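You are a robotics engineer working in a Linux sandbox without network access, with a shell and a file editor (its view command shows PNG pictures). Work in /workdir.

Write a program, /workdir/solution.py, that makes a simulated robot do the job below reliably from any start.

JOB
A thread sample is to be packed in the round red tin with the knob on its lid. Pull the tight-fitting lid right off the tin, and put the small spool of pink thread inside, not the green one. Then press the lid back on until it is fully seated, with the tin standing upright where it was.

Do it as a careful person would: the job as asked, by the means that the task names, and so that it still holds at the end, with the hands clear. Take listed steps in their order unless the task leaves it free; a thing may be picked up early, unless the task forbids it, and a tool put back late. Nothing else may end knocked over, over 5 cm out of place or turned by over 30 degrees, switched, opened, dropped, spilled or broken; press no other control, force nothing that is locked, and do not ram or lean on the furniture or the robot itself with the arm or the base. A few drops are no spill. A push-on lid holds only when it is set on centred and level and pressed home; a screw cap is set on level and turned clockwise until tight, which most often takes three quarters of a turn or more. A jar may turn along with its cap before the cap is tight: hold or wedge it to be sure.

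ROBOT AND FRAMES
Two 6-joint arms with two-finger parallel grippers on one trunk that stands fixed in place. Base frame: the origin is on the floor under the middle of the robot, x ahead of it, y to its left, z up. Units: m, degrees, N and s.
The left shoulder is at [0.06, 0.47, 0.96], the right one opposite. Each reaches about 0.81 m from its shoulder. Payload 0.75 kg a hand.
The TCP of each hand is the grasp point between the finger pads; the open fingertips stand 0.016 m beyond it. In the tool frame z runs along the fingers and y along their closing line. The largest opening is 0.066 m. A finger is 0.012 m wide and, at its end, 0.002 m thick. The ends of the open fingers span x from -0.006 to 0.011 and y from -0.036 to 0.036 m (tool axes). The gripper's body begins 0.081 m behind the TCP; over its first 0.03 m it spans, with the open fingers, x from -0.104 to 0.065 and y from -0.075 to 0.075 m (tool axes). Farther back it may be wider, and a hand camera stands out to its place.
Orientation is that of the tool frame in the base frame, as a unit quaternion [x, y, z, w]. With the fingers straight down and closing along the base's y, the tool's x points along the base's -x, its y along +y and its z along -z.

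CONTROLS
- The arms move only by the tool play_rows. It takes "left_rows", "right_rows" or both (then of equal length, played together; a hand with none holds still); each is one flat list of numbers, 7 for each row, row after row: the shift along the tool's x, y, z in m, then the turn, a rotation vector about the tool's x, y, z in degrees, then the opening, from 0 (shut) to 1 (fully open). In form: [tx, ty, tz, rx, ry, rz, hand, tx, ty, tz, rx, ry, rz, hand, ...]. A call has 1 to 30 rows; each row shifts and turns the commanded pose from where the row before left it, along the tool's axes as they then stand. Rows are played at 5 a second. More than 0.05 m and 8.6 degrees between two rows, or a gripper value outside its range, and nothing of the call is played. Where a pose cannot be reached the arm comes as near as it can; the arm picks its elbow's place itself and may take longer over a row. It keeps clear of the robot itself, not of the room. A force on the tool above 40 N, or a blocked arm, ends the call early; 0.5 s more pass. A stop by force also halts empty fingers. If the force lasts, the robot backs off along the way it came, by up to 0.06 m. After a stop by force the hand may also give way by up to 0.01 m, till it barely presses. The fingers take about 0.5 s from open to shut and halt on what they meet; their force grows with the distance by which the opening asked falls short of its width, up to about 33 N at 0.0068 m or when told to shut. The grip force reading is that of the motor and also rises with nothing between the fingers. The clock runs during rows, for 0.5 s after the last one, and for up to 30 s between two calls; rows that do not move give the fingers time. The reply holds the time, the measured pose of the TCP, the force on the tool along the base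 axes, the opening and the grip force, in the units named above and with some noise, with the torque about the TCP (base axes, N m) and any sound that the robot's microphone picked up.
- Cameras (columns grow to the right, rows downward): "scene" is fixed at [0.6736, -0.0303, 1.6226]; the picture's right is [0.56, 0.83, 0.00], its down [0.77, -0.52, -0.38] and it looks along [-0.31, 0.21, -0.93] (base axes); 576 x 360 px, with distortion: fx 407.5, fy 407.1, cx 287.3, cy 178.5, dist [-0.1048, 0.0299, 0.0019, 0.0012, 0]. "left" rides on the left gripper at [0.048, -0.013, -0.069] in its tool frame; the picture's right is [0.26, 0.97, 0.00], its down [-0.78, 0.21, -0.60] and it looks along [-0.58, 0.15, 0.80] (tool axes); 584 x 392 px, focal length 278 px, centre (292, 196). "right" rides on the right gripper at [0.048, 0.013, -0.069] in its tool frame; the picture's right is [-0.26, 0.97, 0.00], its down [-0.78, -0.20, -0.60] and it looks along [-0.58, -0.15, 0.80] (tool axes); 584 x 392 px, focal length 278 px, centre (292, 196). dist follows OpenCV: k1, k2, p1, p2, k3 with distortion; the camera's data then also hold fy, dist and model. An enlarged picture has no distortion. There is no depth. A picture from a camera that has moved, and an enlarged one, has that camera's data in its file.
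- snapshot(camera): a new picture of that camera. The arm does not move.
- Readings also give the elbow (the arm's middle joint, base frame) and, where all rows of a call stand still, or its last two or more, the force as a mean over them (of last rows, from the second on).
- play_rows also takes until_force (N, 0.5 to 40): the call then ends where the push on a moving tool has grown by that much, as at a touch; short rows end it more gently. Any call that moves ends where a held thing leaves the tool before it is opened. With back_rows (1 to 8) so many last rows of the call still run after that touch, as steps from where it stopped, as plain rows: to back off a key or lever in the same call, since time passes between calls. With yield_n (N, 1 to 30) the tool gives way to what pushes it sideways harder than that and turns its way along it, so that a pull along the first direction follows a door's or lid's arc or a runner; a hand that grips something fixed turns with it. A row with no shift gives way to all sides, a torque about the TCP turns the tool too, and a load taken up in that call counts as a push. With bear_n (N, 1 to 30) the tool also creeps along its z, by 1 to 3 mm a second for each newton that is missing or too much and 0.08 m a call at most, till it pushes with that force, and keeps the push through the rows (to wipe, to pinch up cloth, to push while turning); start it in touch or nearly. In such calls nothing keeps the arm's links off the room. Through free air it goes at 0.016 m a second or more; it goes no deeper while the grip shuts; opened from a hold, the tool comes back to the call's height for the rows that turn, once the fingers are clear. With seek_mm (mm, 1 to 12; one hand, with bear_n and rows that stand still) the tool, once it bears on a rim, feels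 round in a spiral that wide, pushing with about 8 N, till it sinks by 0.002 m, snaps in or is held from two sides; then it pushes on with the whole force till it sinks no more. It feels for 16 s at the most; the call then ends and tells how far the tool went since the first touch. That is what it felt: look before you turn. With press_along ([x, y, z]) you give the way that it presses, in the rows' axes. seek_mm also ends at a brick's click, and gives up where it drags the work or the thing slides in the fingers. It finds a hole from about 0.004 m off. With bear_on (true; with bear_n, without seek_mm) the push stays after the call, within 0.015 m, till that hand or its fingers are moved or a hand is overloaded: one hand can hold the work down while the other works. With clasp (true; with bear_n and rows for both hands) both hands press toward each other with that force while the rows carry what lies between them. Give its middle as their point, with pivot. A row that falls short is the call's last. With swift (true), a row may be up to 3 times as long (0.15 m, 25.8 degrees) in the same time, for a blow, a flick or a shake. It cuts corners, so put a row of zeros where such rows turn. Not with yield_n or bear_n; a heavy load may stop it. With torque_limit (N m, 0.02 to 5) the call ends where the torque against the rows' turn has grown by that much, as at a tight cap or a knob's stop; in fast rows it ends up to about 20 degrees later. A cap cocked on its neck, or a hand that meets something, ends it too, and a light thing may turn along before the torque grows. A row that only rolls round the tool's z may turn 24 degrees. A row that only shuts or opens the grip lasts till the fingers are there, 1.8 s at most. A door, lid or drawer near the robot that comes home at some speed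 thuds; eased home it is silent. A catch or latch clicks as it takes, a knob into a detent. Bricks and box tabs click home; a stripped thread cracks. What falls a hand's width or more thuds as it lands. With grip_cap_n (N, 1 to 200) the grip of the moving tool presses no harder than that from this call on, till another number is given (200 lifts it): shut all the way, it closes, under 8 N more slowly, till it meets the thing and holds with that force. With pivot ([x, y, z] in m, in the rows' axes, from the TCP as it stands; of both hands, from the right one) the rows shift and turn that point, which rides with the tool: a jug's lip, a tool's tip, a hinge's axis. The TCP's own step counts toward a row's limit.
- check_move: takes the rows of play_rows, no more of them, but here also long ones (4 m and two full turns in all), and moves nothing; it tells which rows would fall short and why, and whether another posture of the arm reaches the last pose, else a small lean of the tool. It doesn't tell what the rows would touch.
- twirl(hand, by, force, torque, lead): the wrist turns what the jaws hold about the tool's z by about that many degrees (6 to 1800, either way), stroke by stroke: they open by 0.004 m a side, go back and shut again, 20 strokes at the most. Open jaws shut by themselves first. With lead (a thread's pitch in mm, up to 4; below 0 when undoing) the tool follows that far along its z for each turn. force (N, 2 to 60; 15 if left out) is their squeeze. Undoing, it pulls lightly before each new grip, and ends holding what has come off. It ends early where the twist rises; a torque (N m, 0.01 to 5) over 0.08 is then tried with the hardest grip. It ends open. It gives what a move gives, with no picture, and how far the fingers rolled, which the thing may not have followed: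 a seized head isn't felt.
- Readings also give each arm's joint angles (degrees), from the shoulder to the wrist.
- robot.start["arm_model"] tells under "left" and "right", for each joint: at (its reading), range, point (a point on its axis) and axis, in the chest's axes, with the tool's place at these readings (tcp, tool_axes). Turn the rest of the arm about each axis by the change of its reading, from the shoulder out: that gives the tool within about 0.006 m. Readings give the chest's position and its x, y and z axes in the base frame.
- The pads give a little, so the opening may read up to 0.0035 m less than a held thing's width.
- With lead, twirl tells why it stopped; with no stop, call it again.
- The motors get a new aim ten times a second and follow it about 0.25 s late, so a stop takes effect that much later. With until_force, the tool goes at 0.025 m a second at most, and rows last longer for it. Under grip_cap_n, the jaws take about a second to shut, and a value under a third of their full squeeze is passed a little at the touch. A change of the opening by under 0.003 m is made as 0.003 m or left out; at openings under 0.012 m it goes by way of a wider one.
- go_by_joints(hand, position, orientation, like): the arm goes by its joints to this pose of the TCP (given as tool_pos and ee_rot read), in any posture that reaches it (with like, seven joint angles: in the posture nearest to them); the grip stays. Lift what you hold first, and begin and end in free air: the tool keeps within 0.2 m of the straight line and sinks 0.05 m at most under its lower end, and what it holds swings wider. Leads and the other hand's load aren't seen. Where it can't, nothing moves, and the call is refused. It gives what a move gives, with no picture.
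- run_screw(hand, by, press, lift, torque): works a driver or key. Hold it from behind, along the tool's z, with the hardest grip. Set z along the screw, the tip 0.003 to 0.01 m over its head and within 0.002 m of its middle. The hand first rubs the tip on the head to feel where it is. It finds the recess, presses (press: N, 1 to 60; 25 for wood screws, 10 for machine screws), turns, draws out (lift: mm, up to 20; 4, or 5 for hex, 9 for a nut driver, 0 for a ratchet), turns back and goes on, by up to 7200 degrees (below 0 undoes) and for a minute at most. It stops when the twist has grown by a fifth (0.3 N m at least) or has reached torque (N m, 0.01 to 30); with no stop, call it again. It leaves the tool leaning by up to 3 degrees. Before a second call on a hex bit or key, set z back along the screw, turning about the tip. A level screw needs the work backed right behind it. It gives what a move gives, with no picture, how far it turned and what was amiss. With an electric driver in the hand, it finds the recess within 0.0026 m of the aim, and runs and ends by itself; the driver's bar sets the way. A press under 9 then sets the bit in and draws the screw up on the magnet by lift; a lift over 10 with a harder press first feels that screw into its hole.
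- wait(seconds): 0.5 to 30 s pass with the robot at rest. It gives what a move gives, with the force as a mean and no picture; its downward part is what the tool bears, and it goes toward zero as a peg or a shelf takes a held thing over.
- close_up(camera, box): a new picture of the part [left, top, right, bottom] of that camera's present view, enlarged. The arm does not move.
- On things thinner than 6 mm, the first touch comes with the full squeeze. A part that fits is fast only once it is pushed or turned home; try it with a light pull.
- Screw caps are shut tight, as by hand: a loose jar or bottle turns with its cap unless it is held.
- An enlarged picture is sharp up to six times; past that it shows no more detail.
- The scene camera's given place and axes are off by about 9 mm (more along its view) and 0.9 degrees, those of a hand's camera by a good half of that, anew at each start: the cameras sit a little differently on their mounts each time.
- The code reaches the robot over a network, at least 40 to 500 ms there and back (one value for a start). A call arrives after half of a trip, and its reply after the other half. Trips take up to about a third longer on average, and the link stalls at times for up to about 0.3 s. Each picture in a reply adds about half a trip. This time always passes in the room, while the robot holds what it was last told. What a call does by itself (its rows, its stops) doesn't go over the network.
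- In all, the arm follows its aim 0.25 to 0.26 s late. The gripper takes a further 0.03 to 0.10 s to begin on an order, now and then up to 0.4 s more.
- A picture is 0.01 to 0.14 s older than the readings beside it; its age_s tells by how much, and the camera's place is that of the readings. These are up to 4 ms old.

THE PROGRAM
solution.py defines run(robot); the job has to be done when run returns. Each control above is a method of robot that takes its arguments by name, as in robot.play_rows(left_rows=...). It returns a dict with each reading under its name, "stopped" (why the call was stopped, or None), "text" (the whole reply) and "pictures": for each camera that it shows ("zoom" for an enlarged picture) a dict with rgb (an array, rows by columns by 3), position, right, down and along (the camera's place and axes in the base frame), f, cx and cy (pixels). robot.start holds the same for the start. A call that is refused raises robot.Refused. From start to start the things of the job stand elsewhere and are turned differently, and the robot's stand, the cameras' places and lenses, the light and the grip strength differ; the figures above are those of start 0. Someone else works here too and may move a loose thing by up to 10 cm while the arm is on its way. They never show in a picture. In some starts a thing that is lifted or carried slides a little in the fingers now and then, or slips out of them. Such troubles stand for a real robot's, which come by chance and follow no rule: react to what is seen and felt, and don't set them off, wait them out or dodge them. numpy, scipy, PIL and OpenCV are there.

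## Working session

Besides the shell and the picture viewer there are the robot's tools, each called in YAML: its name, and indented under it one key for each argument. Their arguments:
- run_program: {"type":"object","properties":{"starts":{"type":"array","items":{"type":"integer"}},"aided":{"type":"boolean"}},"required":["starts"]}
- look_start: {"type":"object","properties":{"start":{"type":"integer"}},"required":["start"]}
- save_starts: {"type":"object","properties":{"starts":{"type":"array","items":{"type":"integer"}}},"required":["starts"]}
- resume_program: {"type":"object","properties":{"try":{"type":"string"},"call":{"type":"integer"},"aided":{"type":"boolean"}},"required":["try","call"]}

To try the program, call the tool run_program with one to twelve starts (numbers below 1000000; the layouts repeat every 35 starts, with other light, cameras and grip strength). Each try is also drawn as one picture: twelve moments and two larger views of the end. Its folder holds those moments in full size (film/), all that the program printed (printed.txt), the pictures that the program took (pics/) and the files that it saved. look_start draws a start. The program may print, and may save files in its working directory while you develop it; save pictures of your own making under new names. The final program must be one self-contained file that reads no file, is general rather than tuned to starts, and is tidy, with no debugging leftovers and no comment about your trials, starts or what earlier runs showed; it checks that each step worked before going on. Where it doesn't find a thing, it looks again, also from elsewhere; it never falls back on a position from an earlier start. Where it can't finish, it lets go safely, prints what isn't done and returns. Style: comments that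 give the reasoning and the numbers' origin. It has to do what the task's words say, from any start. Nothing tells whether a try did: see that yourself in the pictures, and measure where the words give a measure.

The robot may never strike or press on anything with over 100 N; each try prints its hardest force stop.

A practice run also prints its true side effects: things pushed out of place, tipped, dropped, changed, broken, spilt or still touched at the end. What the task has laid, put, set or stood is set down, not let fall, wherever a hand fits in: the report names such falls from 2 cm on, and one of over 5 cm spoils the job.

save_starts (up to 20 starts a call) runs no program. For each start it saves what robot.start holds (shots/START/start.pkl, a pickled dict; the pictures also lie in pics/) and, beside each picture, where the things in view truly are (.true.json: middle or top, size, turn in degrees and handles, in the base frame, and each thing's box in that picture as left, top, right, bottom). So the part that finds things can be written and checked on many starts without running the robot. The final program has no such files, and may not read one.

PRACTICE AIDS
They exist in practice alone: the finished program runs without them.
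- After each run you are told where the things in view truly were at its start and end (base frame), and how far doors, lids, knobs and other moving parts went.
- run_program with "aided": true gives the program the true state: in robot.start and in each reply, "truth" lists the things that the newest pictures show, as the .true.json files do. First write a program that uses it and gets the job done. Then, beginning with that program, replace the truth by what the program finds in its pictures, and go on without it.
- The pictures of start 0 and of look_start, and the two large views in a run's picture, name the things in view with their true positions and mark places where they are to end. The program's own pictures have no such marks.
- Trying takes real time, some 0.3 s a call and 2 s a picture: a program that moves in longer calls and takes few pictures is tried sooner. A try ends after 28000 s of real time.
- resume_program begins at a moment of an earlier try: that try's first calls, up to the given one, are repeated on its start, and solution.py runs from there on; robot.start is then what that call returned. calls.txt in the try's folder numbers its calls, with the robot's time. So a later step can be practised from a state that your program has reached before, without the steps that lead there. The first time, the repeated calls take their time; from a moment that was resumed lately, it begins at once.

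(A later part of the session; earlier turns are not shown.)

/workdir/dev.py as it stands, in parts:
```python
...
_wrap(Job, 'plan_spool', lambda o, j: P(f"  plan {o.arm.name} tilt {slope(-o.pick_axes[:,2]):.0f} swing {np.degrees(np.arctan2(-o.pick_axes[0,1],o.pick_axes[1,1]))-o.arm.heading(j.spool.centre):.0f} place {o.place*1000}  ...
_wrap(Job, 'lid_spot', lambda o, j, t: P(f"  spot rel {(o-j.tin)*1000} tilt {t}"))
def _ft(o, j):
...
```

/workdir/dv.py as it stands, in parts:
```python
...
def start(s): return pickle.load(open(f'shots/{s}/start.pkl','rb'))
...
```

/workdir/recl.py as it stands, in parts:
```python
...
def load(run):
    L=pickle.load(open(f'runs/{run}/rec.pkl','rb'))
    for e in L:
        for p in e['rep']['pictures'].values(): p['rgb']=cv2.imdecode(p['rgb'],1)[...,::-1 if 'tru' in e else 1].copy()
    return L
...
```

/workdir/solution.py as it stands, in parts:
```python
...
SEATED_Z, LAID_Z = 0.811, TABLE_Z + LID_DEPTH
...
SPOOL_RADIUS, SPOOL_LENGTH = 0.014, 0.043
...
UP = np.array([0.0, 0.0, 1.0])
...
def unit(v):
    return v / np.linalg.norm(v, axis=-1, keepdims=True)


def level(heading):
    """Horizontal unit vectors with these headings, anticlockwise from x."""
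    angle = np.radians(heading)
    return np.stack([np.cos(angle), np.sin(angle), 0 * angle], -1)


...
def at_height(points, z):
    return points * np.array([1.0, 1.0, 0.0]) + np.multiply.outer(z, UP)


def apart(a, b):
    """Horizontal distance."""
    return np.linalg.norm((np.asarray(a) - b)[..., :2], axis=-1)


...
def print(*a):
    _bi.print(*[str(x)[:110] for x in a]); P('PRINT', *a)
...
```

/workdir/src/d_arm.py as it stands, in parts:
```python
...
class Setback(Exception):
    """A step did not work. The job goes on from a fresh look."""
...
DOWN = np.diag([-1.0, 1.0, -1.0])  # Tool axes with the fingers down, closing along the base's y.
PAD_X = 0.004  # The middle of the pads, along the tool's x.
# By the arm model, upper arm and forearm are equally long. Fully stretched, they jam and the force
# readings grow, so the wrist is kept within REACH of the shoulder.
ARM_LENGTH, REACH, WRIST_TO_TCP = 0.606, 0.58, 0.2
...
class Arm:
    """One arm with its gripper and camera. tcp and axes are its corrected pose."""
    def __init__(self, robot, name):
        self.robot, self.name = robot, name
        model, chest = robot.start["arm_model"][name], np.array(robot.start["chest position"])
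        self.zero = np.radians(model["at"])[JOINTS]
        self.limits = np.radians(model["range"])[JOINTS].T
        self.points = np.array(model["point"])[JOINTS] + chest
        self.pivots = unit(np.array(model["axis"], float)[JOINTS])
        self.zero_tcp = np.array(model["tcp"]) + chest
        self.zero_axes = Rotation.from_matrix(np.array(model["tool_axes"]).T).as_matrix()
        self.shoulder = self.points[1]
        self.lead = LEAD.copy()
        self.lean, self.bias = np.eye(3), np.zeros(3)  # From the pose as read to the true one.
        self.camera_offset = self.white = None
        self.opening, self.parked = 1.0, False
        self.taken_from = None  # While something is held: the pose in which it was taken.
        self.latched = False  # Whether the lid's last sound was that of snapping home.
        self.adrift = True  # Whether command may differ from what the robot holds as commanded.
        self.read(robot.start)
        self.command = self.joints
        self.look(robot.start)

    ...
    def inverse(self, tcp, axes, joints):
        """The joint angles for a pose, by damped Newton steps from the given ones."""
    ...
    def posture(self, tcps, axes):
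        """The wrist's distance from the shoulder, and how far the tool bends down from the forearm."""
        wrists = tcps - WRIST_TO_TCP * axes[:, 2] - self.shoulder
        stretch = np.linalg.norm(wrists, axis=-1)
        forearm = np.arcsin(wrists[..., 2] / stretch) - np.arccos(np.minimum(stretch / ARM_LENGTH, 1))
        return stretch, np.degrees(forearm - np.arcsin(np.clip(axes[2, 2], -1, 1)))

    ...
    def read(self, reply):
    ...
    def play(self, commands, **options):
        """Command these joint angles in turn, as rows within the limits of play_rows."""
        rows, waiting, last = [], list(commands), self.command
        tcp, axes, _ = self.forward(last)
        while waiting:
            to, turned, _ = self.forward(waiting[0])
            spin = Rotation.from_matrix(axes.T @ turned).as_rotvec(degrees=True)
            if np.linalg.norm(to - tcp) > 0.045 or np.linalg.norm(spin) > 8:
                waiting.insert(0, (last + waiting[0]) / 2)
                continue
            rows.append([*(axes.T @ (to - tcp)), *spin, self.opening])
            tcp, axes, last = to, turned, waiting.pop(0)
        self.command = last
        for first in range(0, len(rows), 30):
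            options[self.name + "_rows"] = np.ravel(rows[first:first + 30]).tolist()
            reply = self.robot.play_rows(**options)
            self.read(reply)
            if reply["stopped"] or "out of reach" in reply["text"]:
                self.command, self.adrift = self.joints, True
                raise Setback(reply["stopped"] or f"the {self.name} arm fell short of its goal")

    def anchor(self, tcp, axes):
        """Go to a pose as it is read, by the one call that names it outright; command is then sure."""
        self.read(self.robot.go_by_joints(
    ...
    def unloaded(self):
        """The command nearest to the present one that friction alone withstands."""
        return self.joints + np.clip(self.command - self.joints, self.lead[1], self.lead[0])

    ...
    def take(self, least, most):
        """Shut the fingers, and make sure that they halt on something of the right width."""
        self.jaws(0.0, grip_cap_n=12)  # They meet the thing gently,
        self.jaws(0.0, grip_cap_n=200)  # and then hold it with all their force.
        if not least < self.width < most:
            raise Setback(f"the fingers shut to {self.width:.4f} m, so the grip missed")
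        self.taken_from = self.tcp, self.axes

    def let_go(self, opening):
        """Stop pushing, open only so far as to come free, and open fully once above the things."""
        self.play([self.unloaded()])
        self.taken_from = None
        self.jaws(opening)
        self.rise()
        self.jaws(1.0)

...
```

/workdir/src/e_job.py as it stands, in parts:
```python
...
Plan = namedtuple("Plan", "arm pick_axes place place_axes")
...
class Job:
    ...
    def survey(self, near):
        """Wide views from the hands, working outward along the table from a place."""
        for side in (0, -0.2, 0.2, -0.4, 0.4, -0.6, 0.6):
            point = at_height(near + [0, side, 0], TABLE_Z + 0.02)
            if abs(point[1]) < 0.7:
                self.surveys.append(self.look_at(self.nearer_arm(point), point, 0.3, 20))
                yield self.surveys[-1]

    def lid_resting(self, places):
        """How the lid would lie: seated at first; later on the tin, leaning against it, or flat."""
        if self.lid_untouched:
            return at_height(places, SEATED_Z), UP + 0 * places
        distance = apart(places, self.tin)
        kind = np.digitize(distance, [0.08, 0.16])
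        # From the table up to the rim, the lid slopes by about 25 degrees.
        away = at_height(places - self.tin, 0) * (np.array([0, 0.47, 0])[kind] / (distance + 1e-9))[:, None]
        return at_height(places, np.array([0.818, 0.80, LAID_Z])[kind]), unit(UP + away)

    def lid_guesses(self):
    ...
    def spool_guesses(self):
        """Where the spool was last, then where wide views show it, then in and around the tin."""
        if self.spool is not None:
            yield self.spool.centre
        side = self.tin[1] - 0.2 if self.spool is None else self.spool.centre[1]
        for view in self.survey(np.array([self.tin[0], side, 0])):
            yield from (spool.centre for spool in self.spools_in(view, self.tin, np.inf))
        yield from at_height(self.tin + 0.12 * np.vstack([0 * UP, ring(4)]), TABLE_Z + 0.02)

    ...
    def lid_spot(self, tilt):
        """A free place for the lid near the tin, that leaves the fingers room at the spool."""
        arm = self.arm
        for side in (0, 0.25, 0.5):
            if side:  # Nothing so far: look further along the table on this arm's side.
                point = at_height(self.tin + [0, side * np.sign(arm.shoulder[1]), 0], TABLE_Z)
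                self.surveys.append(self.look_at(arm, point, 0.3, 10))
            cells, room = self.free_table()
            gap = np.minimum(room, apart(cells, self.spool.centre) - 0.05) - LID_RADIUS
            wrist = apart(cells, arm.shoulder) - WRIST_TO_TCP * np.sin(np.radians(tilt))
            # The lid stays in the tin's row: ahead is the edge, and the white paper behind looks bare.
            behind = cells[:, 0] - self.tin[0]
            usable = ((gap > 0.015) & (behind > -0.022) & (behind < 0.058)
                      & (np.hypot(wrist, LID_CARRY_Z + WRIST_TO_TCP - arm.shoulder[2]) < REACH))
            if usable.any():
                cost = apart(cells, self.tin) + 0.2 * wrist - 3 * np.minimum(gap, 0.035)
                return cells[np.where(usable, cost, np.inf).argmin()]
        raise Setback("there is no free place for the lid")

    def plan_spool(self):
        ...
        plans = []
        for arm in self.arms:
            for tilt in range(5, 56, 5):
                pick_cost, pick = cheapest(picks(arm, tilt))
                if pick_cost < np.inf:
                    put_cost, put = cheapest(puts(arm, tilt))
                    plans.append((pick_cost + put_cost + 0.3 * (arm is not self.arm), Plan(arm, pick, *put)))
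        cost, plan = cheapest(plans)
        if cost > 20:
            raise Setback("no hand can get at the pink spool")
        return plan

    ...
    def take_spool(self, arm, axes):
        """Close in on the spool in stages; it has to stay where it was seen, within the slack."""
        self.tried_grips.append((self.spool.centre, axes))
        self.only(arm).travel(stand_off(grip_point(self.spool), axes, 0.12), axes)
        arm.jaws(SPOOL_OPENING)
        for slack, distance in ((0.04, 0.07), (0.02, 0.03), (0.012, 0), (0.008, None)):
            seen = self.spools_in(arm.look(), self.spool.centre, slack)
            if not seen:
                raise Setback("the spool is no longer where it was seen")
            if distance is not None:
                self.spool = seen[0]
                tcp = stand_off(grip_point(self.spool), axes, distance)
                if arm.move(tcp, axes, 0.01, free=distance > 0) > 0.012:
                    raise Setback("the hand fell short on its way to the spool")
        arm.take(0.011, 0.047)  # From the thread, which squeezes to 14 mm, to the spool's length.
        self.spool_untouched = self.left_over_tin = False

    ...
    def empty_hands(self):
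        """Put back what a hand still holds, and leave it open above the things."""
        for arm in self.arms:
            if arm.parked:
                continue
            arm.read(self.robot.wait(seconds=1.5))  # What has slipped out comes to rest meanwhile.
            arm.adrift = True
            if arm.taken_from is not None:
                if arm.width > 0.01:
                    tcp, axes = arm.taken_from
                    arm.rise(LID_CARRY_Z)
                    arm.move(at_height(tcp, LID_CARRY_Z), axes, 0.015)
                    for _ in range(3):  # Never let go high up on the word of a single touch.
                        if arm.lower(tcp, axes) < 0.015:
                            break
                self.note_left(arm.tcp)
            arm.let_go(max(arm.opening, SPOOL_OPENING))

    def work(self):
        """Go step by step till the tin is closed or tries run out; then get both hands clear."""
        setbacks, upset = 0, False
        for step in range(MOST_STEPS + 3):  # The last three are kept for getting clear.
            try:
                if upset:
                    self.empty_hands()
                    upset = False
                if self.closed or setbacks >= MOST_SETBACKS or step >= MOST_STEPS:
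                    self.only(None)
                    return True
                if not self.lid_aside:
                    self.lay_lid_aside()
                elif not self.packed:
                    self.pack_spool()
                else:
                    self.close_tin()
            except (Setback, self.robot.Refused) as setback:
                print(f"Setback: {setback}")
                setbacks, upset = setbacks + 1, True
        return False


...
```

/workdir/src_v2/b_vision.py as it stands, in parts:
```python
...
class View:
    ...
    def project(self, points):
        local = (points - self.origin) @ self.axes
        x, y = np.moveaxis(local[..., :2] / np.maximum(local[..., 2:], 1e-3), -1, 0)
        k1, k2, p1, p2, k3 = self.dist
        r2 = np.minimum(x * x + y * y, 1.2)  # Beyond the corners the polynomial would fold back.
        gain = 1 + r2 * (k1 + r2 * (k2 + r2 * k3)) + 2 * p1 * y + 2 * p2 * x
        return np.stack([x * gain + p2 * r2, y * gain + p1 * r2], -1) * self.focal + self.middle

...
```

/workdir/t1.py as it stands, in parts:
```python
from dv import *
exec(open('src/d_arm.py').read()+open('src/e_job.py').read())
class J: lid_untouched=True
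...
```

View /workdir/runs/023_start43/film.png

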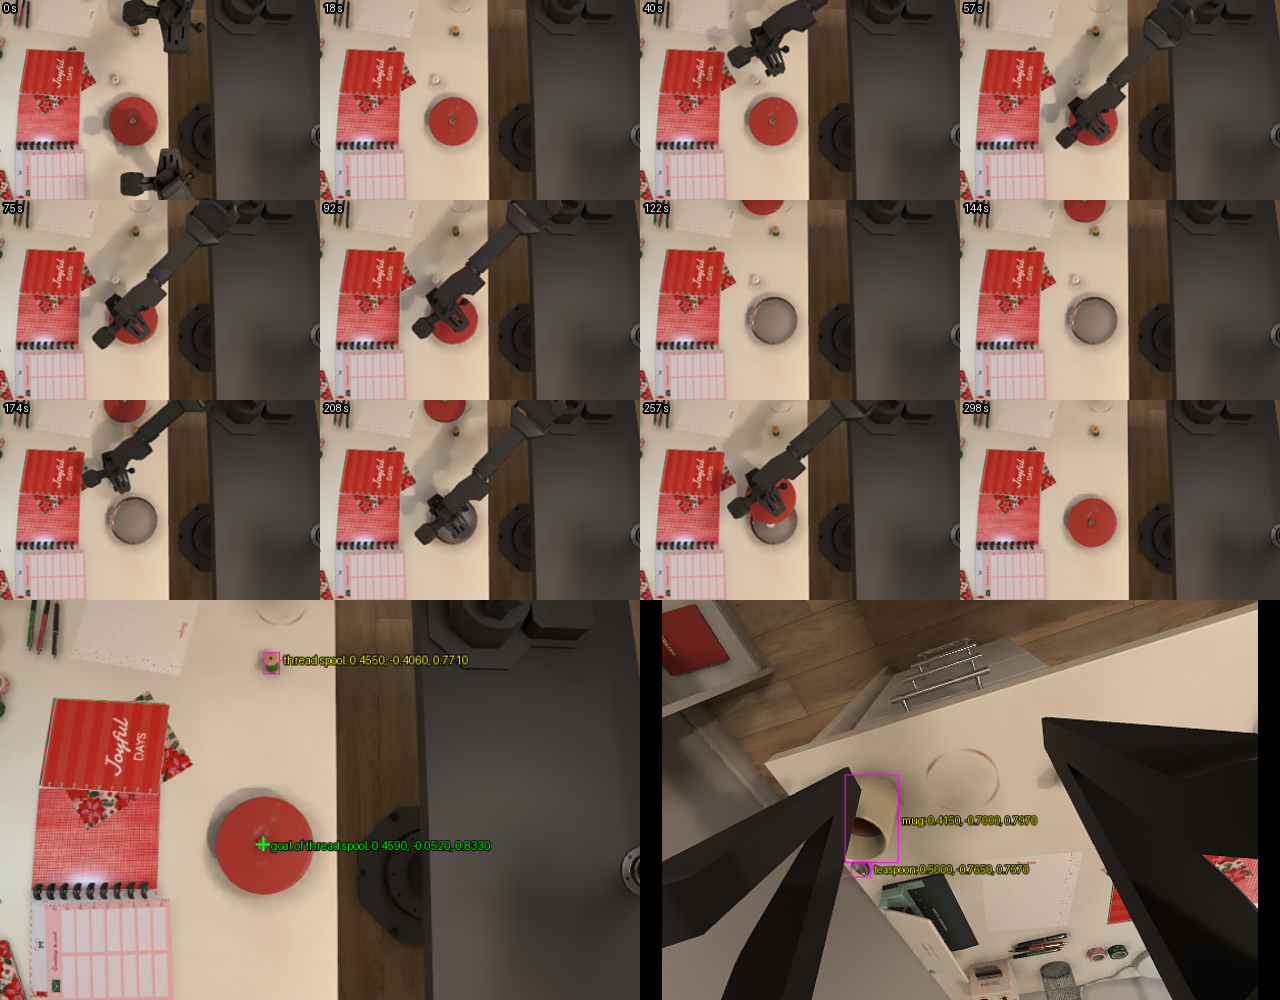

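```bash
cd /workdir && python - <<'E'
p='src/d_arm.py'; s=open(p).read()
s=s.replace('''            if reply["stopped"] or "out of reach" in reply["text"]:
                self.command, self.adrift = self.joints, True
                raise Setback(reply["stopped"] or f"the {self.name} arm fell short of its goal")
''','''            if reply["stopped"] or "out of reach" in reply["text"]:
                self.command, self.adrift = self.joints, True
                raise Setback(reply["stopped"] or f"the {self.name} arm fell short of its goal")
            if self.taken_from is not None and self.width < EMPTY:
                raise Setback(f"the {self.name} hand has lost what it held")
''')
s=s.replace('''        self.play([self.unloaded()])
        self.taken_from = None
''','''        self.taken_from = None
        self.play([self.unloaded()])
''')
s=s.replace('''PAD_X = 0.004  # The middle of the pads, along the tool's x.
''','''PAD_X = 0.004  # The middle of the pads, along the tool's x.
EMPTY = 0.01  # Fingers shut to less than this hold nothing: even the squeezed thread is 14 mm wide.
''')
open(p,'w').write(s)
p='src/e_job.py'; s=open(p).read()
s=s.replace("if arm.width > 0.01:","if arm.width > EMPTY:")
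s=s.replace("arm.take(0.011, 0.047)  # From the thread, which squeezes to 14 mm, to the spool's length.","arm.take(EMPTY, SPOOL_LENGTH + 0.004)")
s=s.replace('''        side = self.tin[1] - 0.2 if self.spool is None else self.spool.centre[1]
        for view in self.survey(np.array([self.tin[0], side, 0])):
''','''        side = self.tin[1] if self.spool is None else self.spool.centre[1]
        for view in self.survey(np.array([self.tin[0], side, 0])):
''')
s=s.replace("except (Setback, self.robot.Refused) as setback:","except (Setback, self.robot.Refused, ValueError) as setback:  # The last: a failed fit.")
s=s.replace("# The lid stays in the tin's row: ahead is the edge, and the white paper behind looks bare.","# Keep to the tin's row: in front is the table's edge, and white paper behind looks bare.")
open(p,'w').write(s)
E
./mk.sh final; awk 'length>105{print FILENAME": "FNR": "length": "$0}' src/*.py; python -m pyflakes solution.py 2>&1 | head; grep -niE 'start [0-9]|trial|earlier run|debug|truth' solution.py; wc -l solution.py
```

```text
src/b_vision.py: 159: 106:         face = view.project(centres + radius * np.hstack([0.35 * outward[:, ::8], 0.6 * outward[:, ::4]]))
src/e_job.py: 127: 108:         away = at_height(places - self.tin, 0) * (np.array([0, 0.47, 0])[kind] / (distance + 1e-9))[:, None]
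src/e_job.py: 335: 109:                     plans.append((pick_cost + put_cost + 0.3 * (arm is not self.arm), Plan(arm, pick, *put)))
src/e_job.py: 440: 106:         """Press ever harder till the lid snaps home, let go of it, and see that it sits low and level."""
src/e_job.py: 565: 111:     print("Not done: " + "; ".join(missing) + "." if missing else "Done: the pink spool is in the closed tin.")
python3.13: No module named pyflakes
1233 solution.py
```

```bash
cd /workdir && python - <<'E'
p='src/b_vision.py'; s=open(p).read()
s=s.replace('''        face = view.project(centres + radius * np.hstack([0.35 * outward[:, ::8], 0.6 * outward[:, ::4]]))
''','''        inside = np.hstack([0.35 * outward[:, ::8], 0.6 * outward[:, ::4]])
        face = view.project(centres + radius * inside)
''')
open(p,'w').write(s)
p='src/e_job.py'; s=open(p).read()
s=s.replace('''        distance = apart(places, self.tin)
        kind = np.digitize(distance, [0.08, 0.16])
        # From the table up to the rim, the lid slopes by about 25 degrees.
        away = at_height(places - self.tin, 0) * (np.array([0, 0.47, 0])[kind] / (distance + 1e-9))[:, None]
        return at_height(places, np.array([0.818, 0.80, LAID_Z])[kind]), unit(UP + away)
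''','''        kind = np.digitize(apart(places, self.tin), [0.08, 0.16])  # One radius off the tin, or two.
        # From the table up to the rim, the lid slopes by about 25 degrees, or 0.47.
        away = unit(at_height(places - self.tin, 0) + 1e-9) * np.array([0, 0.47, 0])[kind, None]
        return at_height(places, np.array([0.818, 0.80, LAID_Z])[kind]), unit(UP + away)
''')
s=s.replace('''                    plans.append((pick_cost + put_cost + 0.3 * (arm is not self.arm), Plan(arm, pick, *put)))
''','''                    cost = pick_cost + put_cost + 0.3 * (arm is not self.arm)
                    plans.append((cost, Plan(arm, pick, *put)))
''')
s=s.replace('''        if cost > 20:
''','''        if cost > 20:  # The hand would be 7 mm inside of something.
''')
s=s.replace('"""Press ever harder till the lid snaps home, let go of it, and see that it sits low and level."""','"""Press ever harder till the lid snaps home, let go, and see that it sits low and level."""')
s=s.replace('''    print("Not done: " + "; ".join(missing) + "." if missing else "Done: the pink spool is in the closed tin.")''','''    if missing:
        print(f"Not done: {'; '.join(missing)}.")
    else:
        print("Done: the pink spool is in the closed tin.")''')
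open(p,'w').write(s)
E
./mk.sh final; tail -c 300 solution.py; python - <<'E'
import ast,re
src=open('/workdir/solution.py').read(); t=ast.parse(src)
names=[n.name for n in ast.walk(t) if isinstance(n,(ast.FunctionDef,ast.ClassDef))]+[x.id for n in t.body if isinstance(n,ast.Assign) for tg in n.targets for x in ast.walk(tg) if isinstance(x,ast.Name)]
print([n for n in names if len(re.findall(r'\b'+n+r'\b',src))<2])
E
```

```text
  ("the lid is not pressed back on", job.closed),
             ("the hands are not clear", hands_clear))
    missing = [words for words, done in steps if not done]
    if missing:
        print(f"Not done: {'; '.join(missing)}.")
    else:
        print("Done: the pink spool is in the closed tin.")
[]
```

run_program:
  starts: [140,141,142,143,144,145,146,147,148,149,150,151]

```text
start 140: the program ran to its end; ended at 323 s after 147 calls; force stops 0; side effects: none; picture: runs/024_start140/film.png
truly, at the start (base frame, m): trimmings tin middle [0.505, 0.211, 0.78], turned -90.0 degrees; thread spool middle [0.538, -0.076, 0.771], turned 6.0 degrees; thread spool middle [0.505, -0.139, 0.771], turned -90.0 degrees; lid middle [0.505, 0.211, 0.813], turned -90.0 degrees
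truly, at the end (base frame, m): trimmings tin middle [0.508, 0.209, 0.78], turned -90.0 degrees; mug middle [0.465, -0.7, 0.797], turned -110.0 degrees; lid middle [0.508, 0.209, 0.813], turned -91.0 degrees
truly, parts that move: planner back cover turns from 0 (shut) to 190 (open) degrees: 184.8 at the start, 184.8 to 184.8 on the way, 184.8 at the end; planner front cover turns from -2 (shut) to 190 (open) degrees: 184.8 at the start, 184.8 to 184.8 on the way, 184.8 at the end
Done: the pink spool is in the closed tin.

start 141: the program ran to its end; ended at 327 s after 155 calls; force stops 1, the hardest at 40 N; side effects: none; picture: runs/024_start141/film.png
truly, at the start (base frame, m): trimmings tin middle [0.455, 0.209, 0.78], turned -90.0 degrees; thread spool middle [0.381, -0.095, 0.771], turned 52.0 degrees; lid middle [0.455, 0.209, 0.813], turned -90.0 degrees; thread spool middle [0.455, -0.141, 0.771], turned -90.0 degrees; birch stick middle [0.676, 0.382, 0.757], turned -152.0 degrees; frosted cone pick middle [0.695, 0.412, 0.773], turned -90.0 degrees
truly, at the end (base frame, m): trimmings tin middle [0.459, 0.209, 0.78], turned -91.0 degrees; mug middle [0.415, -0.65, 0.797], turned -110.0 degrees; lid middle [0.459, 0.209, 0.813], turned -91.0 degrees; teaspoon middle [0.5, -0.715, 0.757], turned -2.0 degrees
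truly, parts that move: planner front cover turns from -2 (shut) to 190 (open) degrees: 184.8 at the start, 184.8 to 184.8 on the way, 184.8 at the end; planner back cover turns from 0 (shut) to 190 (open) degrees: 184.8 at the start, 184.8 to 184.8 on the way, 184.8 at the end
Setback: stopped in row 4 (left hand): the force on the tool passed its limit at 40 N (the readings are from after the stop); the commanded pose is now the measured one
Done: the pink spool is in the closed tin.

start 142: the program ran to its end; ended at 235 s after 117 calls; force stops 0; side effects: none; picture: runs/024_start142/film.png
truly, at the start (base frame, m): trimmings tin middle [0.405, 0.012, 0.78], turned -90.0 degrees; thread spool middle [0.318, -0.141, 0.771], turned -72.0 degrees; lid middle [0.405, 0.012, 0.813], turned -90.0 degrees; thread spool middle [0.405, -0.338, 0.771], turned -90.0 degrees; birch stick middle [0.626, 0.282, 0.757], turned -152.0 degrees; floral sheet middle [0.698, -0.266, 0.751], its own corners [[0.554, -0.258, 0.75], [0.651, -0.41, 0.75], [0.849, -0.283, 0.75], [0.752, -0.131, 0.755]], 100% lying open; planner back cover middle [0.733, -0.118, 0.755], turned to 184.8 degrees (shut 0.0, open 190.0); frosted cone pick middle [0.645, 0.312, 0.773], turned -90.0 degrees; frosted pine cone middle [0.673, 0.266, 0.77], turned -90.0 degrees; card list page middle [0.698, 0.086, 0.758], its own corners [[0.576, 0.176, 0.754], [0.584, -0.004, 0.762], [0.819, 0.007, 0.763], [0.811, 0.186, 0.754]], 100% lying open; cards divider middle [0.699, 0.087, 0.757], its own corners [[0.577, 0.174, 0.753], [0.587, -0.006, 0.762], [0.821, 0.007, 0.762], [0.811, 0.187, 0.753]], 100% lying open; card list page middle [0.7, 0.085, 0.758], its own corners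 [[0.577, 0.173, 0.753], [0.588, -0.006, 0.762], [0.823, 0.009, 0.762], [0.811, 0.188, 0.753]], 100% lying open; striped divider middle [0.729, -0.292, 0.752], its own corners [[0.618, -0.2, 0.754], [0.605, -0.379, 0.751], [0.84, -0.396, 0.751], [0.852, -0.216, 0.752]], 100% lying open; disc planner middle [0.731, -0.019, 0.766], turned -89.0 degrees; tree page middle [0.73, -0.291, 0.751], its own corners [[0.619, -0.199, 0.753], [0.607, -0.379, 0.751], [0.841, -0.395, 0.751], [0.854, -0.216, 0.752]], 100% lying open; birch stick middle [0.663, 0.302, 0.756], turned -152.0 degrees
truly, at the end (base frame, m): trimmings tin middle [0.408, 0.016, 0.78], turned -90.0 degrees; thread spool middle [0.417, 0.03, 0.775], turned -69.0 degrees; mug middle [0.365, -0.75, 0.797], turned -110.0 degrees; thread spool middle [0.405, -0.338, 0.771], turned -90.0 degrees
truly, parts that move: planner back cover turns from 0 (shut) to 190 (open) degrees: 184.8 at the start, 184.8 to 184.8 on the way, 184.8 at the end; planner front cover turns from -2 (shut) to 190 (open) degrees: 184.8 at the start, 184.8 to 184.8 on the way, 184.8 at the end
Done: the pink spool is in the closed tin.

start 143: the program ran to its end; ended at 234 s after 124 calls; force stops 0; side effects: none; picture: runs/024_start143/film.png
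truly, at the start (base frame, m): trimmings tin middle [0.505, 0.266, 0.78], turned -90.0 degrees; thread spool middle [0.414, 0.125, 0.771], turned 68.0 degrees; lid middle [0.505, 0.266, 0.813], turned -90.0 degrees; mug middle [0.465, -0.65, 0.797], turned -110.0 degrees
truly, at the end (base frame, m): trimmings tin middle [0.506, 0.263, 0.78], turned -90.0 degrees; mug middle [0.465, -0.65, 0.797], turned -110.0 degrees; lid middle [0.506, 0.263, 0.813], turned -90.0 degrees
truly, parts that move: planner front cover turns from -2 (shut) to 190 (open) degrees: 184.8 at the start, 184.8 to 184.8 on the way, 184.8 at the end; planner back cover turns from 0 (shut) to 190 (open) degrees: 184.8 at the start, 184.8 to 184.8 on the way, 184.8 at the end
Setback: the spool is no longer where it was seen
Done: the pink spool is in the closed tin.

start 144: the program ran to its end; ended at 266 s after 122 calls; force stops 0; side effects: none; picture: runs/024_start144/film.png
truly, at the start (base frame, m): trimmings tin middle [0.455, 0.127, 0.78], turned -90.0 degrees; thread spool middle [0.43, -0.01, 0.771], turned 178.0 degrees; lid middle [0.455, 0.127, 0.813], turned -90.0 degrees; thread spool middle [0.455, -0.223, 0.771], turned -90.0 degrees
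truly, at the end (base frame, m): mug middle [0.415, -0.75, 0.797], turned -110.0 degrees; thread spool middle [0.455, -0.223, 0.771], turned -90.0 degrees; plywood plaque middle [0.58, 0.66, 0.752], turned -87.0 degrees
truly, parts that move: planner front cover turns from -2 (shut) to 190 (open) degrees: 184.8 at the start, 184.8 to 184.8 on the way, 184.8 at the end; planner back cover turns from 0 (shut) to 190 (open) degrees: 184.8 at the start, 184.8 to 184.8 on the way, 184.8 at the end
Done: the pink spool is in the closed tin.

start 145: the program ran to its end; ended at 301 s after 150 calls; force stops 0; side effects: none; picture: runs/024_start145/film.png
truly, at the start (base frame, m): trimmings tin middle [0.455, 0.045, 0.78], turned -90.0 degrees; thread spool middle [0.439, -0.182, 0.771], turned -145.0 degrees; lid middle [0.455, 0.045, 0.813], turned -90.0 degrees; thread spool middle [0.455, -0.305, 0.771], turned -90.0 degrees
truly, at the end (base frame, m): mug middle [0.415, -0.7, 0.797], turned -110.0 degrees; thread spool middle [0.455, -0.305, 0.771], turned -90.0 degrees; teaspoon middle [0.5, -0.765, 0.757], turned -2.0 degrees
truly, parts that move: planner front cover turns from -2 (shut) to 190 (open) degrees: 184.8 at the start, 184.8 to 184.8 on the way, 184.8 at the end; planner back cover turns from 0 (shut) to 190 (open) degrees: 184.8 at the start, 184.8 to 184.8 on the way, 184.8 at the end; top right pedestal drawer slides from 0 (shut) to 393 (open) mm: 0 at the start, 0 to 0 on the way, 0 at the end
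Setback: the spool is no longer where it was seen
Done: the pink spool is in the closed tin.

start 146: the program ran to its end; ended at 437 s after 199 calls; force stops 0; side effects: none; picture: runs/024_start146/film.png
truly, at the start (base frame, m): trimmings tin middle [0.455, 0.064, 0.78], turned -90.0 degrees; thread spool middle [0.575, -0.161, 0.771], turned -147.0 degrees; lid middle [0.455, 0.064, 0.813], turned -90.0 degrees; thread spool middle [0.455, -0.286, 0.771], turned -90.0 degrees
truly, at the end (base frame, m): trimmings tin middle [0.458, 0.061, 0.78], turned -89.0 degrees; mug middle [0.415, -0.7, 0.797], turned -110.0 degrees; thread spool middle [0.455, -0.286, 0.771], turned -90.0 degrees; teaspoon middle [0.5, -0.765, 0.757], turned -2.0 degrees
truly, parts that move: planner front cover turns from -2 (shut) to 190 (open) degrees: 184.8 at the start, 184.8 to 184.8 on the way, 184.8 at the end; planner back cover turns from 0 (shut) to 190 (open) degrees: 184.8 at the start, 184.8 to 184.8 on the way, 184.8 at the end
Setback: the spool is no longer where it was seen
Done: the pink spool is in the closed tin.

start 147: the program ran to its end; ended at 247 s after 116 calls; force stops 0; side effects: none; picture: runs/024_start147/film.png
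truly, at the start (base frame, m): trimmings tin middle [0.405, 0.265, 0.78], turned -90.0 degrees; thread spool middle [0.461, -0.034, 0.771], turned 86.0 degrees; thread spool middle [0.405, -0.085, 0.771], turned -90.0 degrees; lid middle [0.405, 0.265, 0.813], turned -90.0 degrees
truly, at the end (base frame, m): trimmings tin middle [0.409, 0.266, 0.78], turned -91.0 degrees; mug middle [0.365, -0.65, 0.797], turned -110.0 degrees; lid middle [0.409, 0.266, 0.813], turned -92.0 degrees; teaspoon middle [0.45, -0.715, 0.757], turned -2.0 degrees; plywood plaque middle [0.53, 0.76, 0.752], turned -87.0 degrees
truly, parts that move: planner front cover turns from -2 (shut) to 190 (open) degrees: 184.8 at the start, 184.8 to 184.8 on the way, 184.8 at the end; planner back cover turns from 0 (shut) to 190 (open) degrees: 184.8 at the start, 184.8 to 184.8 on the way, 184.8 at the end
Done: the pink spool is in the closed tin.

start 148: the program ran to its end; ended at 224 s after 115 calls; force stops 0; side effects: none; picture: runs/024_start148/film.png
truly, at the start (base frame, m): trimmings tin middle [0.455, -0.056, 0.78], turned -90.0 degrees; thread spool middle [0.524, -0.208, 0.771], turned 156.0 degrees; lid middle [0.455, -0.056, 0.813], turned -90.0 degrees; thread spool middle [0.455, -0.406, 0.771], turned -90.0 degrees
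truly, at the end (base frame, m): thread spool middle [0.472, -0.04, 0.775], turned 173.0 degrees; mug middle [0.415, -0.7, 0.797], turned -110.0 degrees; thread spool middle [0.455, -0.406, 0.771], turned -90.0 degrees; teaspoon middle [0.5, -0.765, 0.757], turned -2.0 degrees
truly, parts that move: planner back cover turns from 0 (shut) to 190 (open) degrees: 184.8 at the start, 184.8 to 184.8 on the way, 184.8 at the end; planner front cover turns from -2 (shut) to 190 (open) degrees: 184.8 at the start, 184.8 to 184.8 on the way, 184.8 at the end; punch lever turns from 0 (shut) to 24 (open) degrees: -0 at the start, -0 to -0 on the way, -0 at the end; punch dies slides from 0 (shut) to 7 (open) mm: -0 at the start, -0 to -0 on the way, -0 at the end
Done: the pink spool is in the closed tin.

start 149: the program ran to its end; ended at 239 s after 117 calls; force stops 0; side effects: none; picture: runs/024_start149/film.png
truly, at the start (base frame, m): trimmings tin middle [0.405, -0.1, 0.78], turned -90.0 degrees; thread spool middle [0.429, -0.285, 0.771], turned -134.0 degrees; lid middle [0.405, -0.1, 0.813], turned -90.0 degrees; thread spool middle [0.405, -0.45, 0.771], turned -90.0 degrees; mug middle [0.365, -0.7, 0.797], turned -110.0 degrees; unpunched recipe page middle [0.689, -0.495, 0.75], its own corners [[0.786, -0.611, 0.75], [0.82, -0.434, 0.75], [0.59, -0.389, 0.75], [0.555, -0.566, 0.75]], 100% lying open
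truly, at the end (base frame, m): trimmings tin middle [0.407, -0.097, 0.78], turned -91.0 degrees; thread spool middle [0.424, -0.087, 0.775], turned -114.0 degrees; thread spool middle [0.405, -0.45, 0.771], turned -90.0 degrees; mug middle [0.365, -0.7, 0.797], turned -110.0 degrees; teaspoon middle [0.45, -0.765, 0.757], turned -2.0 degrees
truly, parts that move: planner back cover turns from 0 (shut) to 190 (open) degrees: 184.8 at the start, 184.8 to 184.8 on the way, 184.8 at the end; planner front cover turns from -2 (shut) to 190 (open) degrees: 184.8 at the start, 184.8 to 184.8 on the way, 184.8 at the end; top right pedestal drawer slides from 0 (shut) to 393 (open) mm: 0 at the start, 0 to 0 on the way, 0 at the end; punch lever turns from 0 (shut) to 24 (open) degrees: -0 at the start, -0 to -0 on the way, -0 at the end; punch dies slides from 0 (shut) to 7 (open) mm: -0 at the start, -0 to -0 on the way, -0 at the end; second right pedestal drawer slides from 0 (shut) to 393 (open) mm: 0 at the start, 0 to 0 on the way, 0 at the end
Done: the pink spool is in the closed tin.

start 150: the program ran to its end; ended at 287 s after 137 calls; force stops 0; side effects: none; picture: runs/024_start150/film.png
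truly, at the start (base frame, m): trimmings tin middle [0.455, 0.041, 0.78], turned -90.0 degrees; thread spool middle [0.559, -0.168, 0.771], turned 148.0 degrees; lid middle [0.455, 0.041, 0.813], turned -90.0 degrees; thread spool middle [0.455, -0.309, 0.771], turned -90.0 degrees
truly, at the end (base frame, m): trimmings tin middle [0.458, 0.036, 0.78], turned -90.0 degrees; mug middle [0.415, -0.65, 0.797], turned -110.0 degrees; thread spool middle [0.455, -0.309, 0.771], turned -90.0 degrees; teaspoon middle [0.5, -0.715, 0.757], turned -2.0 degrees
truly, parts that move: planner back cover turns from 0 (shut) to 190 (open) degrees: 184.8 at the start, 184.8 to 184.8 on the way, 184.8 at the end; planner front cover turns from -2 (shut) to 190 (open) degrees: 184.8 at the start, 184.8 to 184.8 on the way, 184.8 at the end; top right pedestal drawer slides from 0 (shut) to 393 (open) mm: 0 at the start, 0 to 0 on the way, 0 at the end
Setback: the spool is no longer where it was seen
Done: the pink spool is in the closed tin.

start 151: the program ran to its end; ended at 279 s after 145 calls; force stops 0; side effects: none; picture: runs/024_start151/film.png
truly, at the start (base frame, m): trimmings tin middle [0.455, 0.238, 0.78], turned -90.0 degrees; thread spool middle [0.503, -0.044, 0.771], turned -72.0 degrees; lid middle [0.455, 0.238, 0.813], turned -90.0 degrees; thread spool middle [0.455, -0.112, 0.771], turned -90.0 degrees; birch stick middle [0.676, 0.382, 0.757], turned -152.0 degrees; frosted cone pick middle [0.695, 0.412, 0.773], turned -90.0 degrees; frosted pine cone middle [0.687, 0.457, 0.765], turned -90.0 degrees
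truly, at the end (base frame, m): trimmings tin middle [0.46, 0.238, 0.78], turned -90.0 degrees; mug middle [0.415, -0.65, 0.797], turned -110.0 degrees; lid middle [0.46, 0.238, 0.813], turned -91.0 degrees; teaspoon middle [0.5, -0.715, 0.757], turned -2.0 degrees
truly, parts that move: planner front cover turns from -2 (shut) to 190 (open) degrees: 184.8 at the start, 184.8 to 184.8 on the way, 184.8 at the end; planner back cover turns from 0 (shut) to 190 (open) degrees: 184.8 at the start, 184.8 to 184.8 on the way, 184.8 at the end
Done: the pink spool is in the closed tin.
```

```bash
cd /workdir && ls runs/024_start141 runs/024_start141/pics | head -60 | tr '\n' ' '; echo; cut -c1-150 runs/024_start141/calls.txt | head -8; grep -n -i -B4 -A3 'stop' runs/024_start141/calls.txt | cut -c1-200
```

```text
runs/024_start141: calls.txt film film.png pics printed.txt solution.py  runs/024_start141/pics: 000_left.json 000_left.png 000_right.json 000_right.png 000_scene.json 000_scene.png 003_scene.json 003_scene.png 006_left.json 006_left.png 008_left.json 008_left.png 013_right.json 013_right.png 019_left.json 019_left.png 021_left.json 021_left.png 024_left.json 024_left.png 035_left.json 035_left.png 053_left.json 053_left.png 058_right.json 058_right.png 063_left.json 063_left.png 066_left.json 066_left.png 070_left.json 070_left.png 072_left.json 072_left.png 075_left.json 075_left.png 077_left.json 077_left.png 109_right.json 109_right.png 114_left.json 114_left.png 117_left.json 117_left.png 120_left.json 120_left.png 122_left.json 122_left.png 125_left.json 125_left.png 127_left.json 
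1 1.9 s go_by_joints
2 4.4 s go_by_joints
3 4.7 s snapshot
4 10.3 s play_rows
5 10.6 s snapshot
6 14.5 s play_rows
7 14.7 s snapshot
8 16.8 s go_by_joints
```

View /workdir/runs/024_start141/film.png

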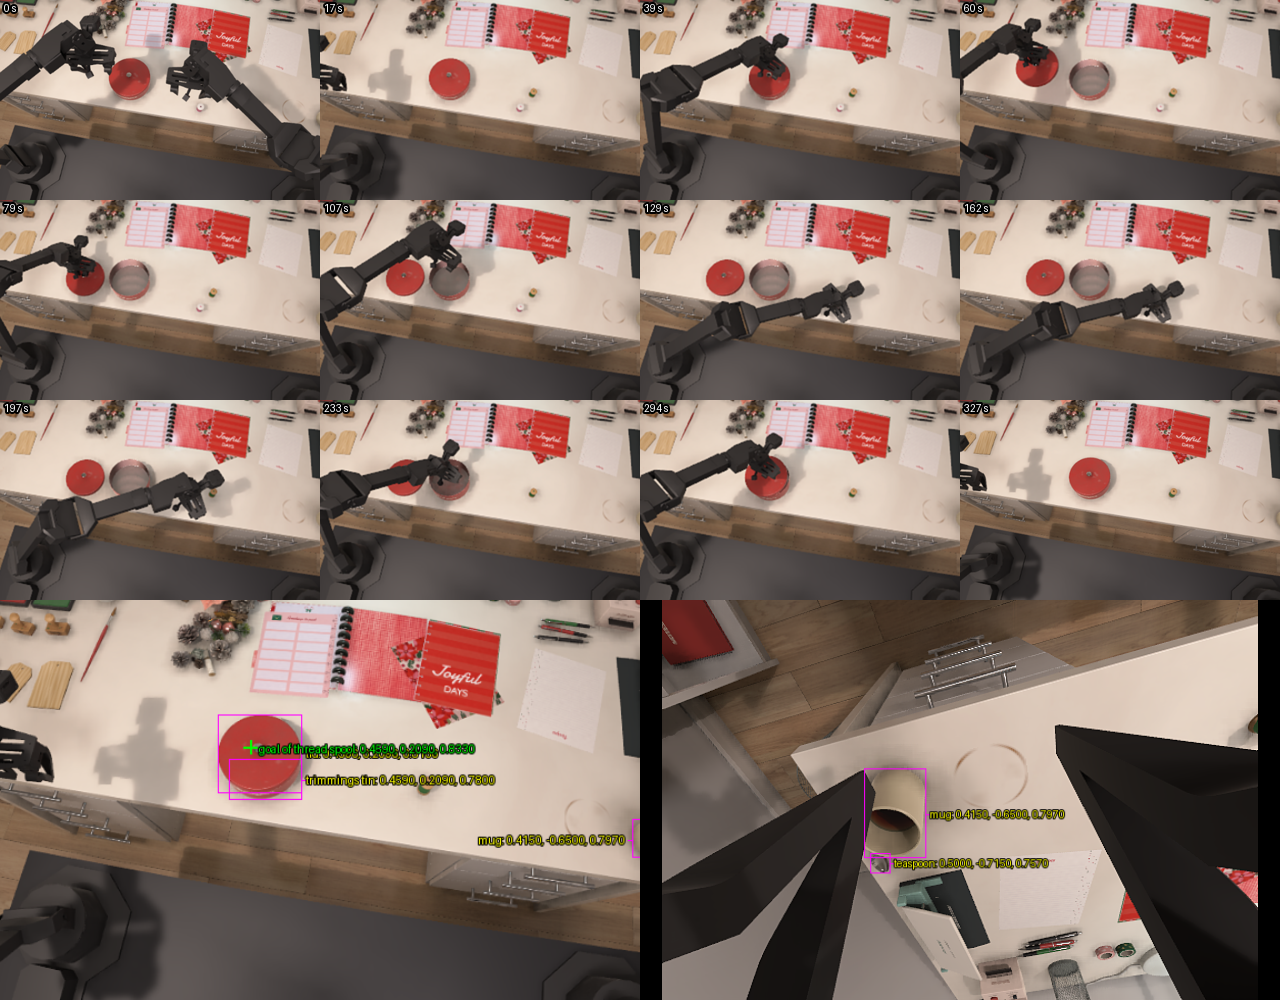

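```bash
cd /workdir && cat > chk.py <<'E'
import sys,glob,cv2,numpy as np,os,json
tiles=[]
for d in sorted(glob.glob(f'runs/{sys.argv[1]}_start*')):
    P=sorted(glob.glob(d+'/pics/*.png'))
    # from the end: seat check, carried lid, 3 approach, lid look, rim near, rim far
    a=cv2.resize(cv2.imread(P[-8]),(234,157),interpolation=cv2.INTER_AREA)
    b=cv2.resize(cv2.imread(P[-1]),(234,157),interpolation=cv2.INTER_AREA)
    t=np.hstack([a,b]); cv2.putText(t,d.split('start')[1],(3,150),0,.6,(0,255,255),2); tiles.append(t)
while len(tiles)%3: tiles.append(0*tiles[0])
cv2.imwrite('pics/m.png',np.vstack([np.hstack(tiles[i:i+3]) for i in range(0,len(tiles),3)]))
E
python chk.py 024; sed -n '52,75p' runs/024_start141/calls.txt | tr '\n' ';'
```

```text
52 116.3 s play_rows;53 116.5 s snapshot;54 119.5 s play_rows;55 119.7 s snapshot;56 122.5 s play_rows;57 122.8 s snapshot;58 125.4 s play_rows;59 125.6 s snapshot;60 129.2 s play_rows;61 130.6 s play_rows;62 133.9 s play_rows;63 135.9 s play_rows;64 137.3 s play_rows;65 139.5 s wait;66 141.8 s play_rows;67 142.8 s go_by_joints;68 144.8 s play_rows;69 146.9 s play_rows;70 149.1 s play_rows;71 151.2 s play_rows;72 153.5 s play_rows;73 155.8 s play_rows;74 157.4 s play_rows;75 158.9 s play_rows;
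```

View /workdir/pics/m.png

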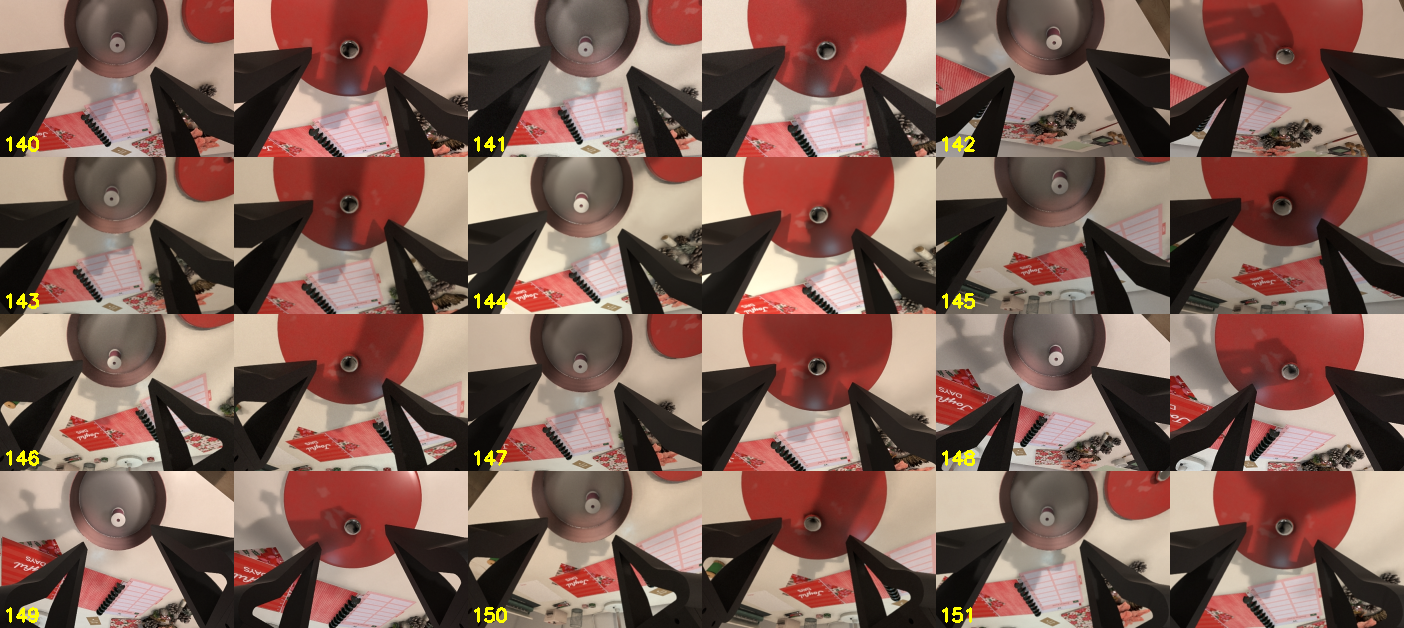

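```bash
cd /workdir && cat > t7.py <<'E'
import pickle,glob,numpy as np
D=[]
for d in sorted(glob.glob('runs/01[3-9]_*')+glob.glob('runs/02[0-3]_*')):
    try: L=pickle.load(open(d+'/rec.pkl','rb'))
    except: continue
    for e in L:
        if e['call']!='play_rows' or 'bear_n' in e['kw']: continue
        h='left' if 'left_rows' in e['kw'] else 'right'; s=e['state']
        el=s[h+'_joint angles'][3]
        D.append((d,e['tag'],el,np.linalg.norm(s[h+'_wrist_force']),np.array(s[h+'_tool_pos'])[2]))
el=np.array([x[2] for x in D]);F=np.array([x[3] for x in D])
for a in range(20,90,5):
    m=(el>=a)&(el<a+5)
    if m.any(): print(a,m.sum(),np.percentile(F[m],[50,90,99,100]).round(1))
for x in sorted(D,key=lambda x:-x[3])[:25]: print(x[0][5:],x[1],x[2],round(x[3],1),x[4])
E
python t7.py; cat > t8.py <<'E'
import pickle,sys
exec(''.join(open(f'src/{f}').read() for f in('a_head.py','b_vision.py','c_spool.py','d_arm.py','e_job.py')))
class R: pass
r=R(); r.start=pickle.load(open('shots/29/start.pkl','rb')); a=Arm(r,'left'); q=a.joints
for x in np.arange(.5,.66,.01):
    p=np.array([x,.47,.83]); 
    try: q=a.inverse(p,DOWN,q)
    except: break
    print(round(a.posture(p,DOWN)[0],3),np.degrees(q[2]).round(1),end='; ')
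E
python t8.py
```

```text
20 2 [22.2 30.3 32.1 32.3]
25 7 [12.9 24.2 34.8 36. ]
30 7 [ 9.1 34.2 36.6 36.8]
35 28 [16.3 35.5 37.3 37.4]
40 82 [13.2 32.6 36.5 37.6]
45 328 [16.4 31.2 35.  37.2]
50 481 [15.  29.8 33.4 35.6]
55 359 [12.2 27.5 31.  32.5]
60 390 [13.6 26.1 29.8 31.9]
65 381 [13.2 25.5 27.9 28.6]
70 357 [11.  24.2 26.9 28. ]
75 402 [11.1 22.2 25.7 27.1]
80 475 [13.7 21.  23.8 25.6]
85 578 [11.1 20.  22.6 26.9]
023_start26 close_tin 43.2 37.6 0.8282
018_start26 close_tin 38.5 37.4 0.8309
015_start8  45.7 37.2 0.8394
023_start26 close_tin 39.0 37.0 0.8305
015_start8  31.0 36.8 0.8671
018_start26 carry_lid 39.5 36.7 0.8841
015_start8  45.0 36.6 0.839
018_start26 close_tin 44.4 36.2 0.8291
015_start8  28.3 36.0 0.8668
023_start43 take_lid 46.0 35.7 0.8795
019_start33 pack_spool 50.6 35.6 0.862
014_start12  45.7 35.1 0.8605
020_start26 find_rim 37.7 35.0 0.9254
015_start12  42.2 34.8 0.8376
016_start8 close_tin 48.2 34.7 0.8317
018_start26 take_lid 39.7 34.6 0.8965
023_start26 pack_spool 43.7 34.6 0.8571
014_start8  52.0 34.5 0.8386
016_start16 close_tin 47.9 34.3 0.8324
021_start26 take_lid 38.5 34.1 0.8974
023_start26 see_rim 44.6 33.6 0.9272
013_start5 take_lid 37.1 33.6 0.8968
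016_start22 find_lid 49.5 33.5 0.8814
022_start43 press_home 50.9 33.4 0.8689
017_start8 close_tin 54.1 33.4 0.8296
0.445 96.6; 0.455 93.8; 0.465 90.9; 0.475 87.9; 0.485 84.9; 0.495 81.7; 0.505 78.4; 0.515 74.9; 0.525 71.3; 0.535 67.4; 0.544 63.3; 0.554 58.8; 0.564 53.9; 0.574 48.4; 0.584 42.0; 0.594 33.9; 0.604 20.2; 
```

```bash
cd /workdir && for d in runs/01[6-9]_*; do echo -n "${d##*start}:$(grep -m1 'spot rel' $d/out.txt | sed 's/ spot rel//; s/ -60\. *//; s/  */ /g') "; done; echo; for d in runs/01[7-9]_*; do echo -n "${d##*start}:$(grep 'plan' $d/out.txt | awk '{printf "%s%s/%s ", substr($2,1,1),$4,$6}'); "; done
```

```text
14: [-20. 231.2 -45. ] tilt 0 15: [-20. 213.4 -45. ] tilt 0 16: [-10. 218.5 -45. ] tilt 10 17: [-10. 219.7 -45. ] tilt 0 18: [ -20. -480.8 -45. ] tilt 5 19: [-20. 228.8 -45. ] tilt 0 20: [-20. 600.1 -45. ] tilt 5 21: [ -20. -492.7 -45. ] tilt 0 22: [ 20. -186.6 -45. ] tilt 0 23: [-15. 216.9 -45. ] tilt 5 8: [ 55. -479.8 -45. ] tilt 5 9: [ 55. -482.6 -45. ] tilt 0 15: [-20. 213.1] tilt 0 24: [ 40. 198.8] tilt 0 25: [-10. 245.] tilt 0 8: [ 55. -479.9 ] tilt 5 15: [-20. 213.1] tilt 0 26: [-20. 222.6] tilt 5 27: [-20. 216.6] tilt 0 29: [-20. 216.5] tilt 0 30: [-15. 224.7] tilt 0 31: [-20. 218.2] tilt 0 32: [-20. 211.4] tilt 0 33: [ -5. 205.9] tilt 0 34: [ 0. 207.4] tilt 0 35: [ -5. 232.2] tilt 0 44: [ 55. -468. ] tilt 0 52: [-10. 238.7] tilt 0 53: [ -20. -475.8 ] tilt 5 56: [ 35. -487.1 ] tilt 0 
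15:r30/-90 r30/-75 r30/75 l30/0 l35/15 ; 24:l15/0 ; 25:l25/0 ; 8:r15/0 ; 15:r30/-75 r30/-75 ; 26:r15/-45 r15/-45 ; 27:l15/15 l15/15 ; 29:l20/-30 l20/-30 ; 30:l15/0 l15/0 ; 31:l10/0 l10/0 ; 32:l15/0 l15/0 ; 33:r35/0 r35/0 l5/-45 l5/-45 ; 34:l15/-0 l15/0 ; 35:r20/15 r20/15 l15/0 l15/0 ; 44:r15/0 r15/0 ; 52:r15/0 r15/0 l5/-30 l5/-30 ; 53:r15/30 r15/30 ; 56:r15/0 r15/0 ; 
```

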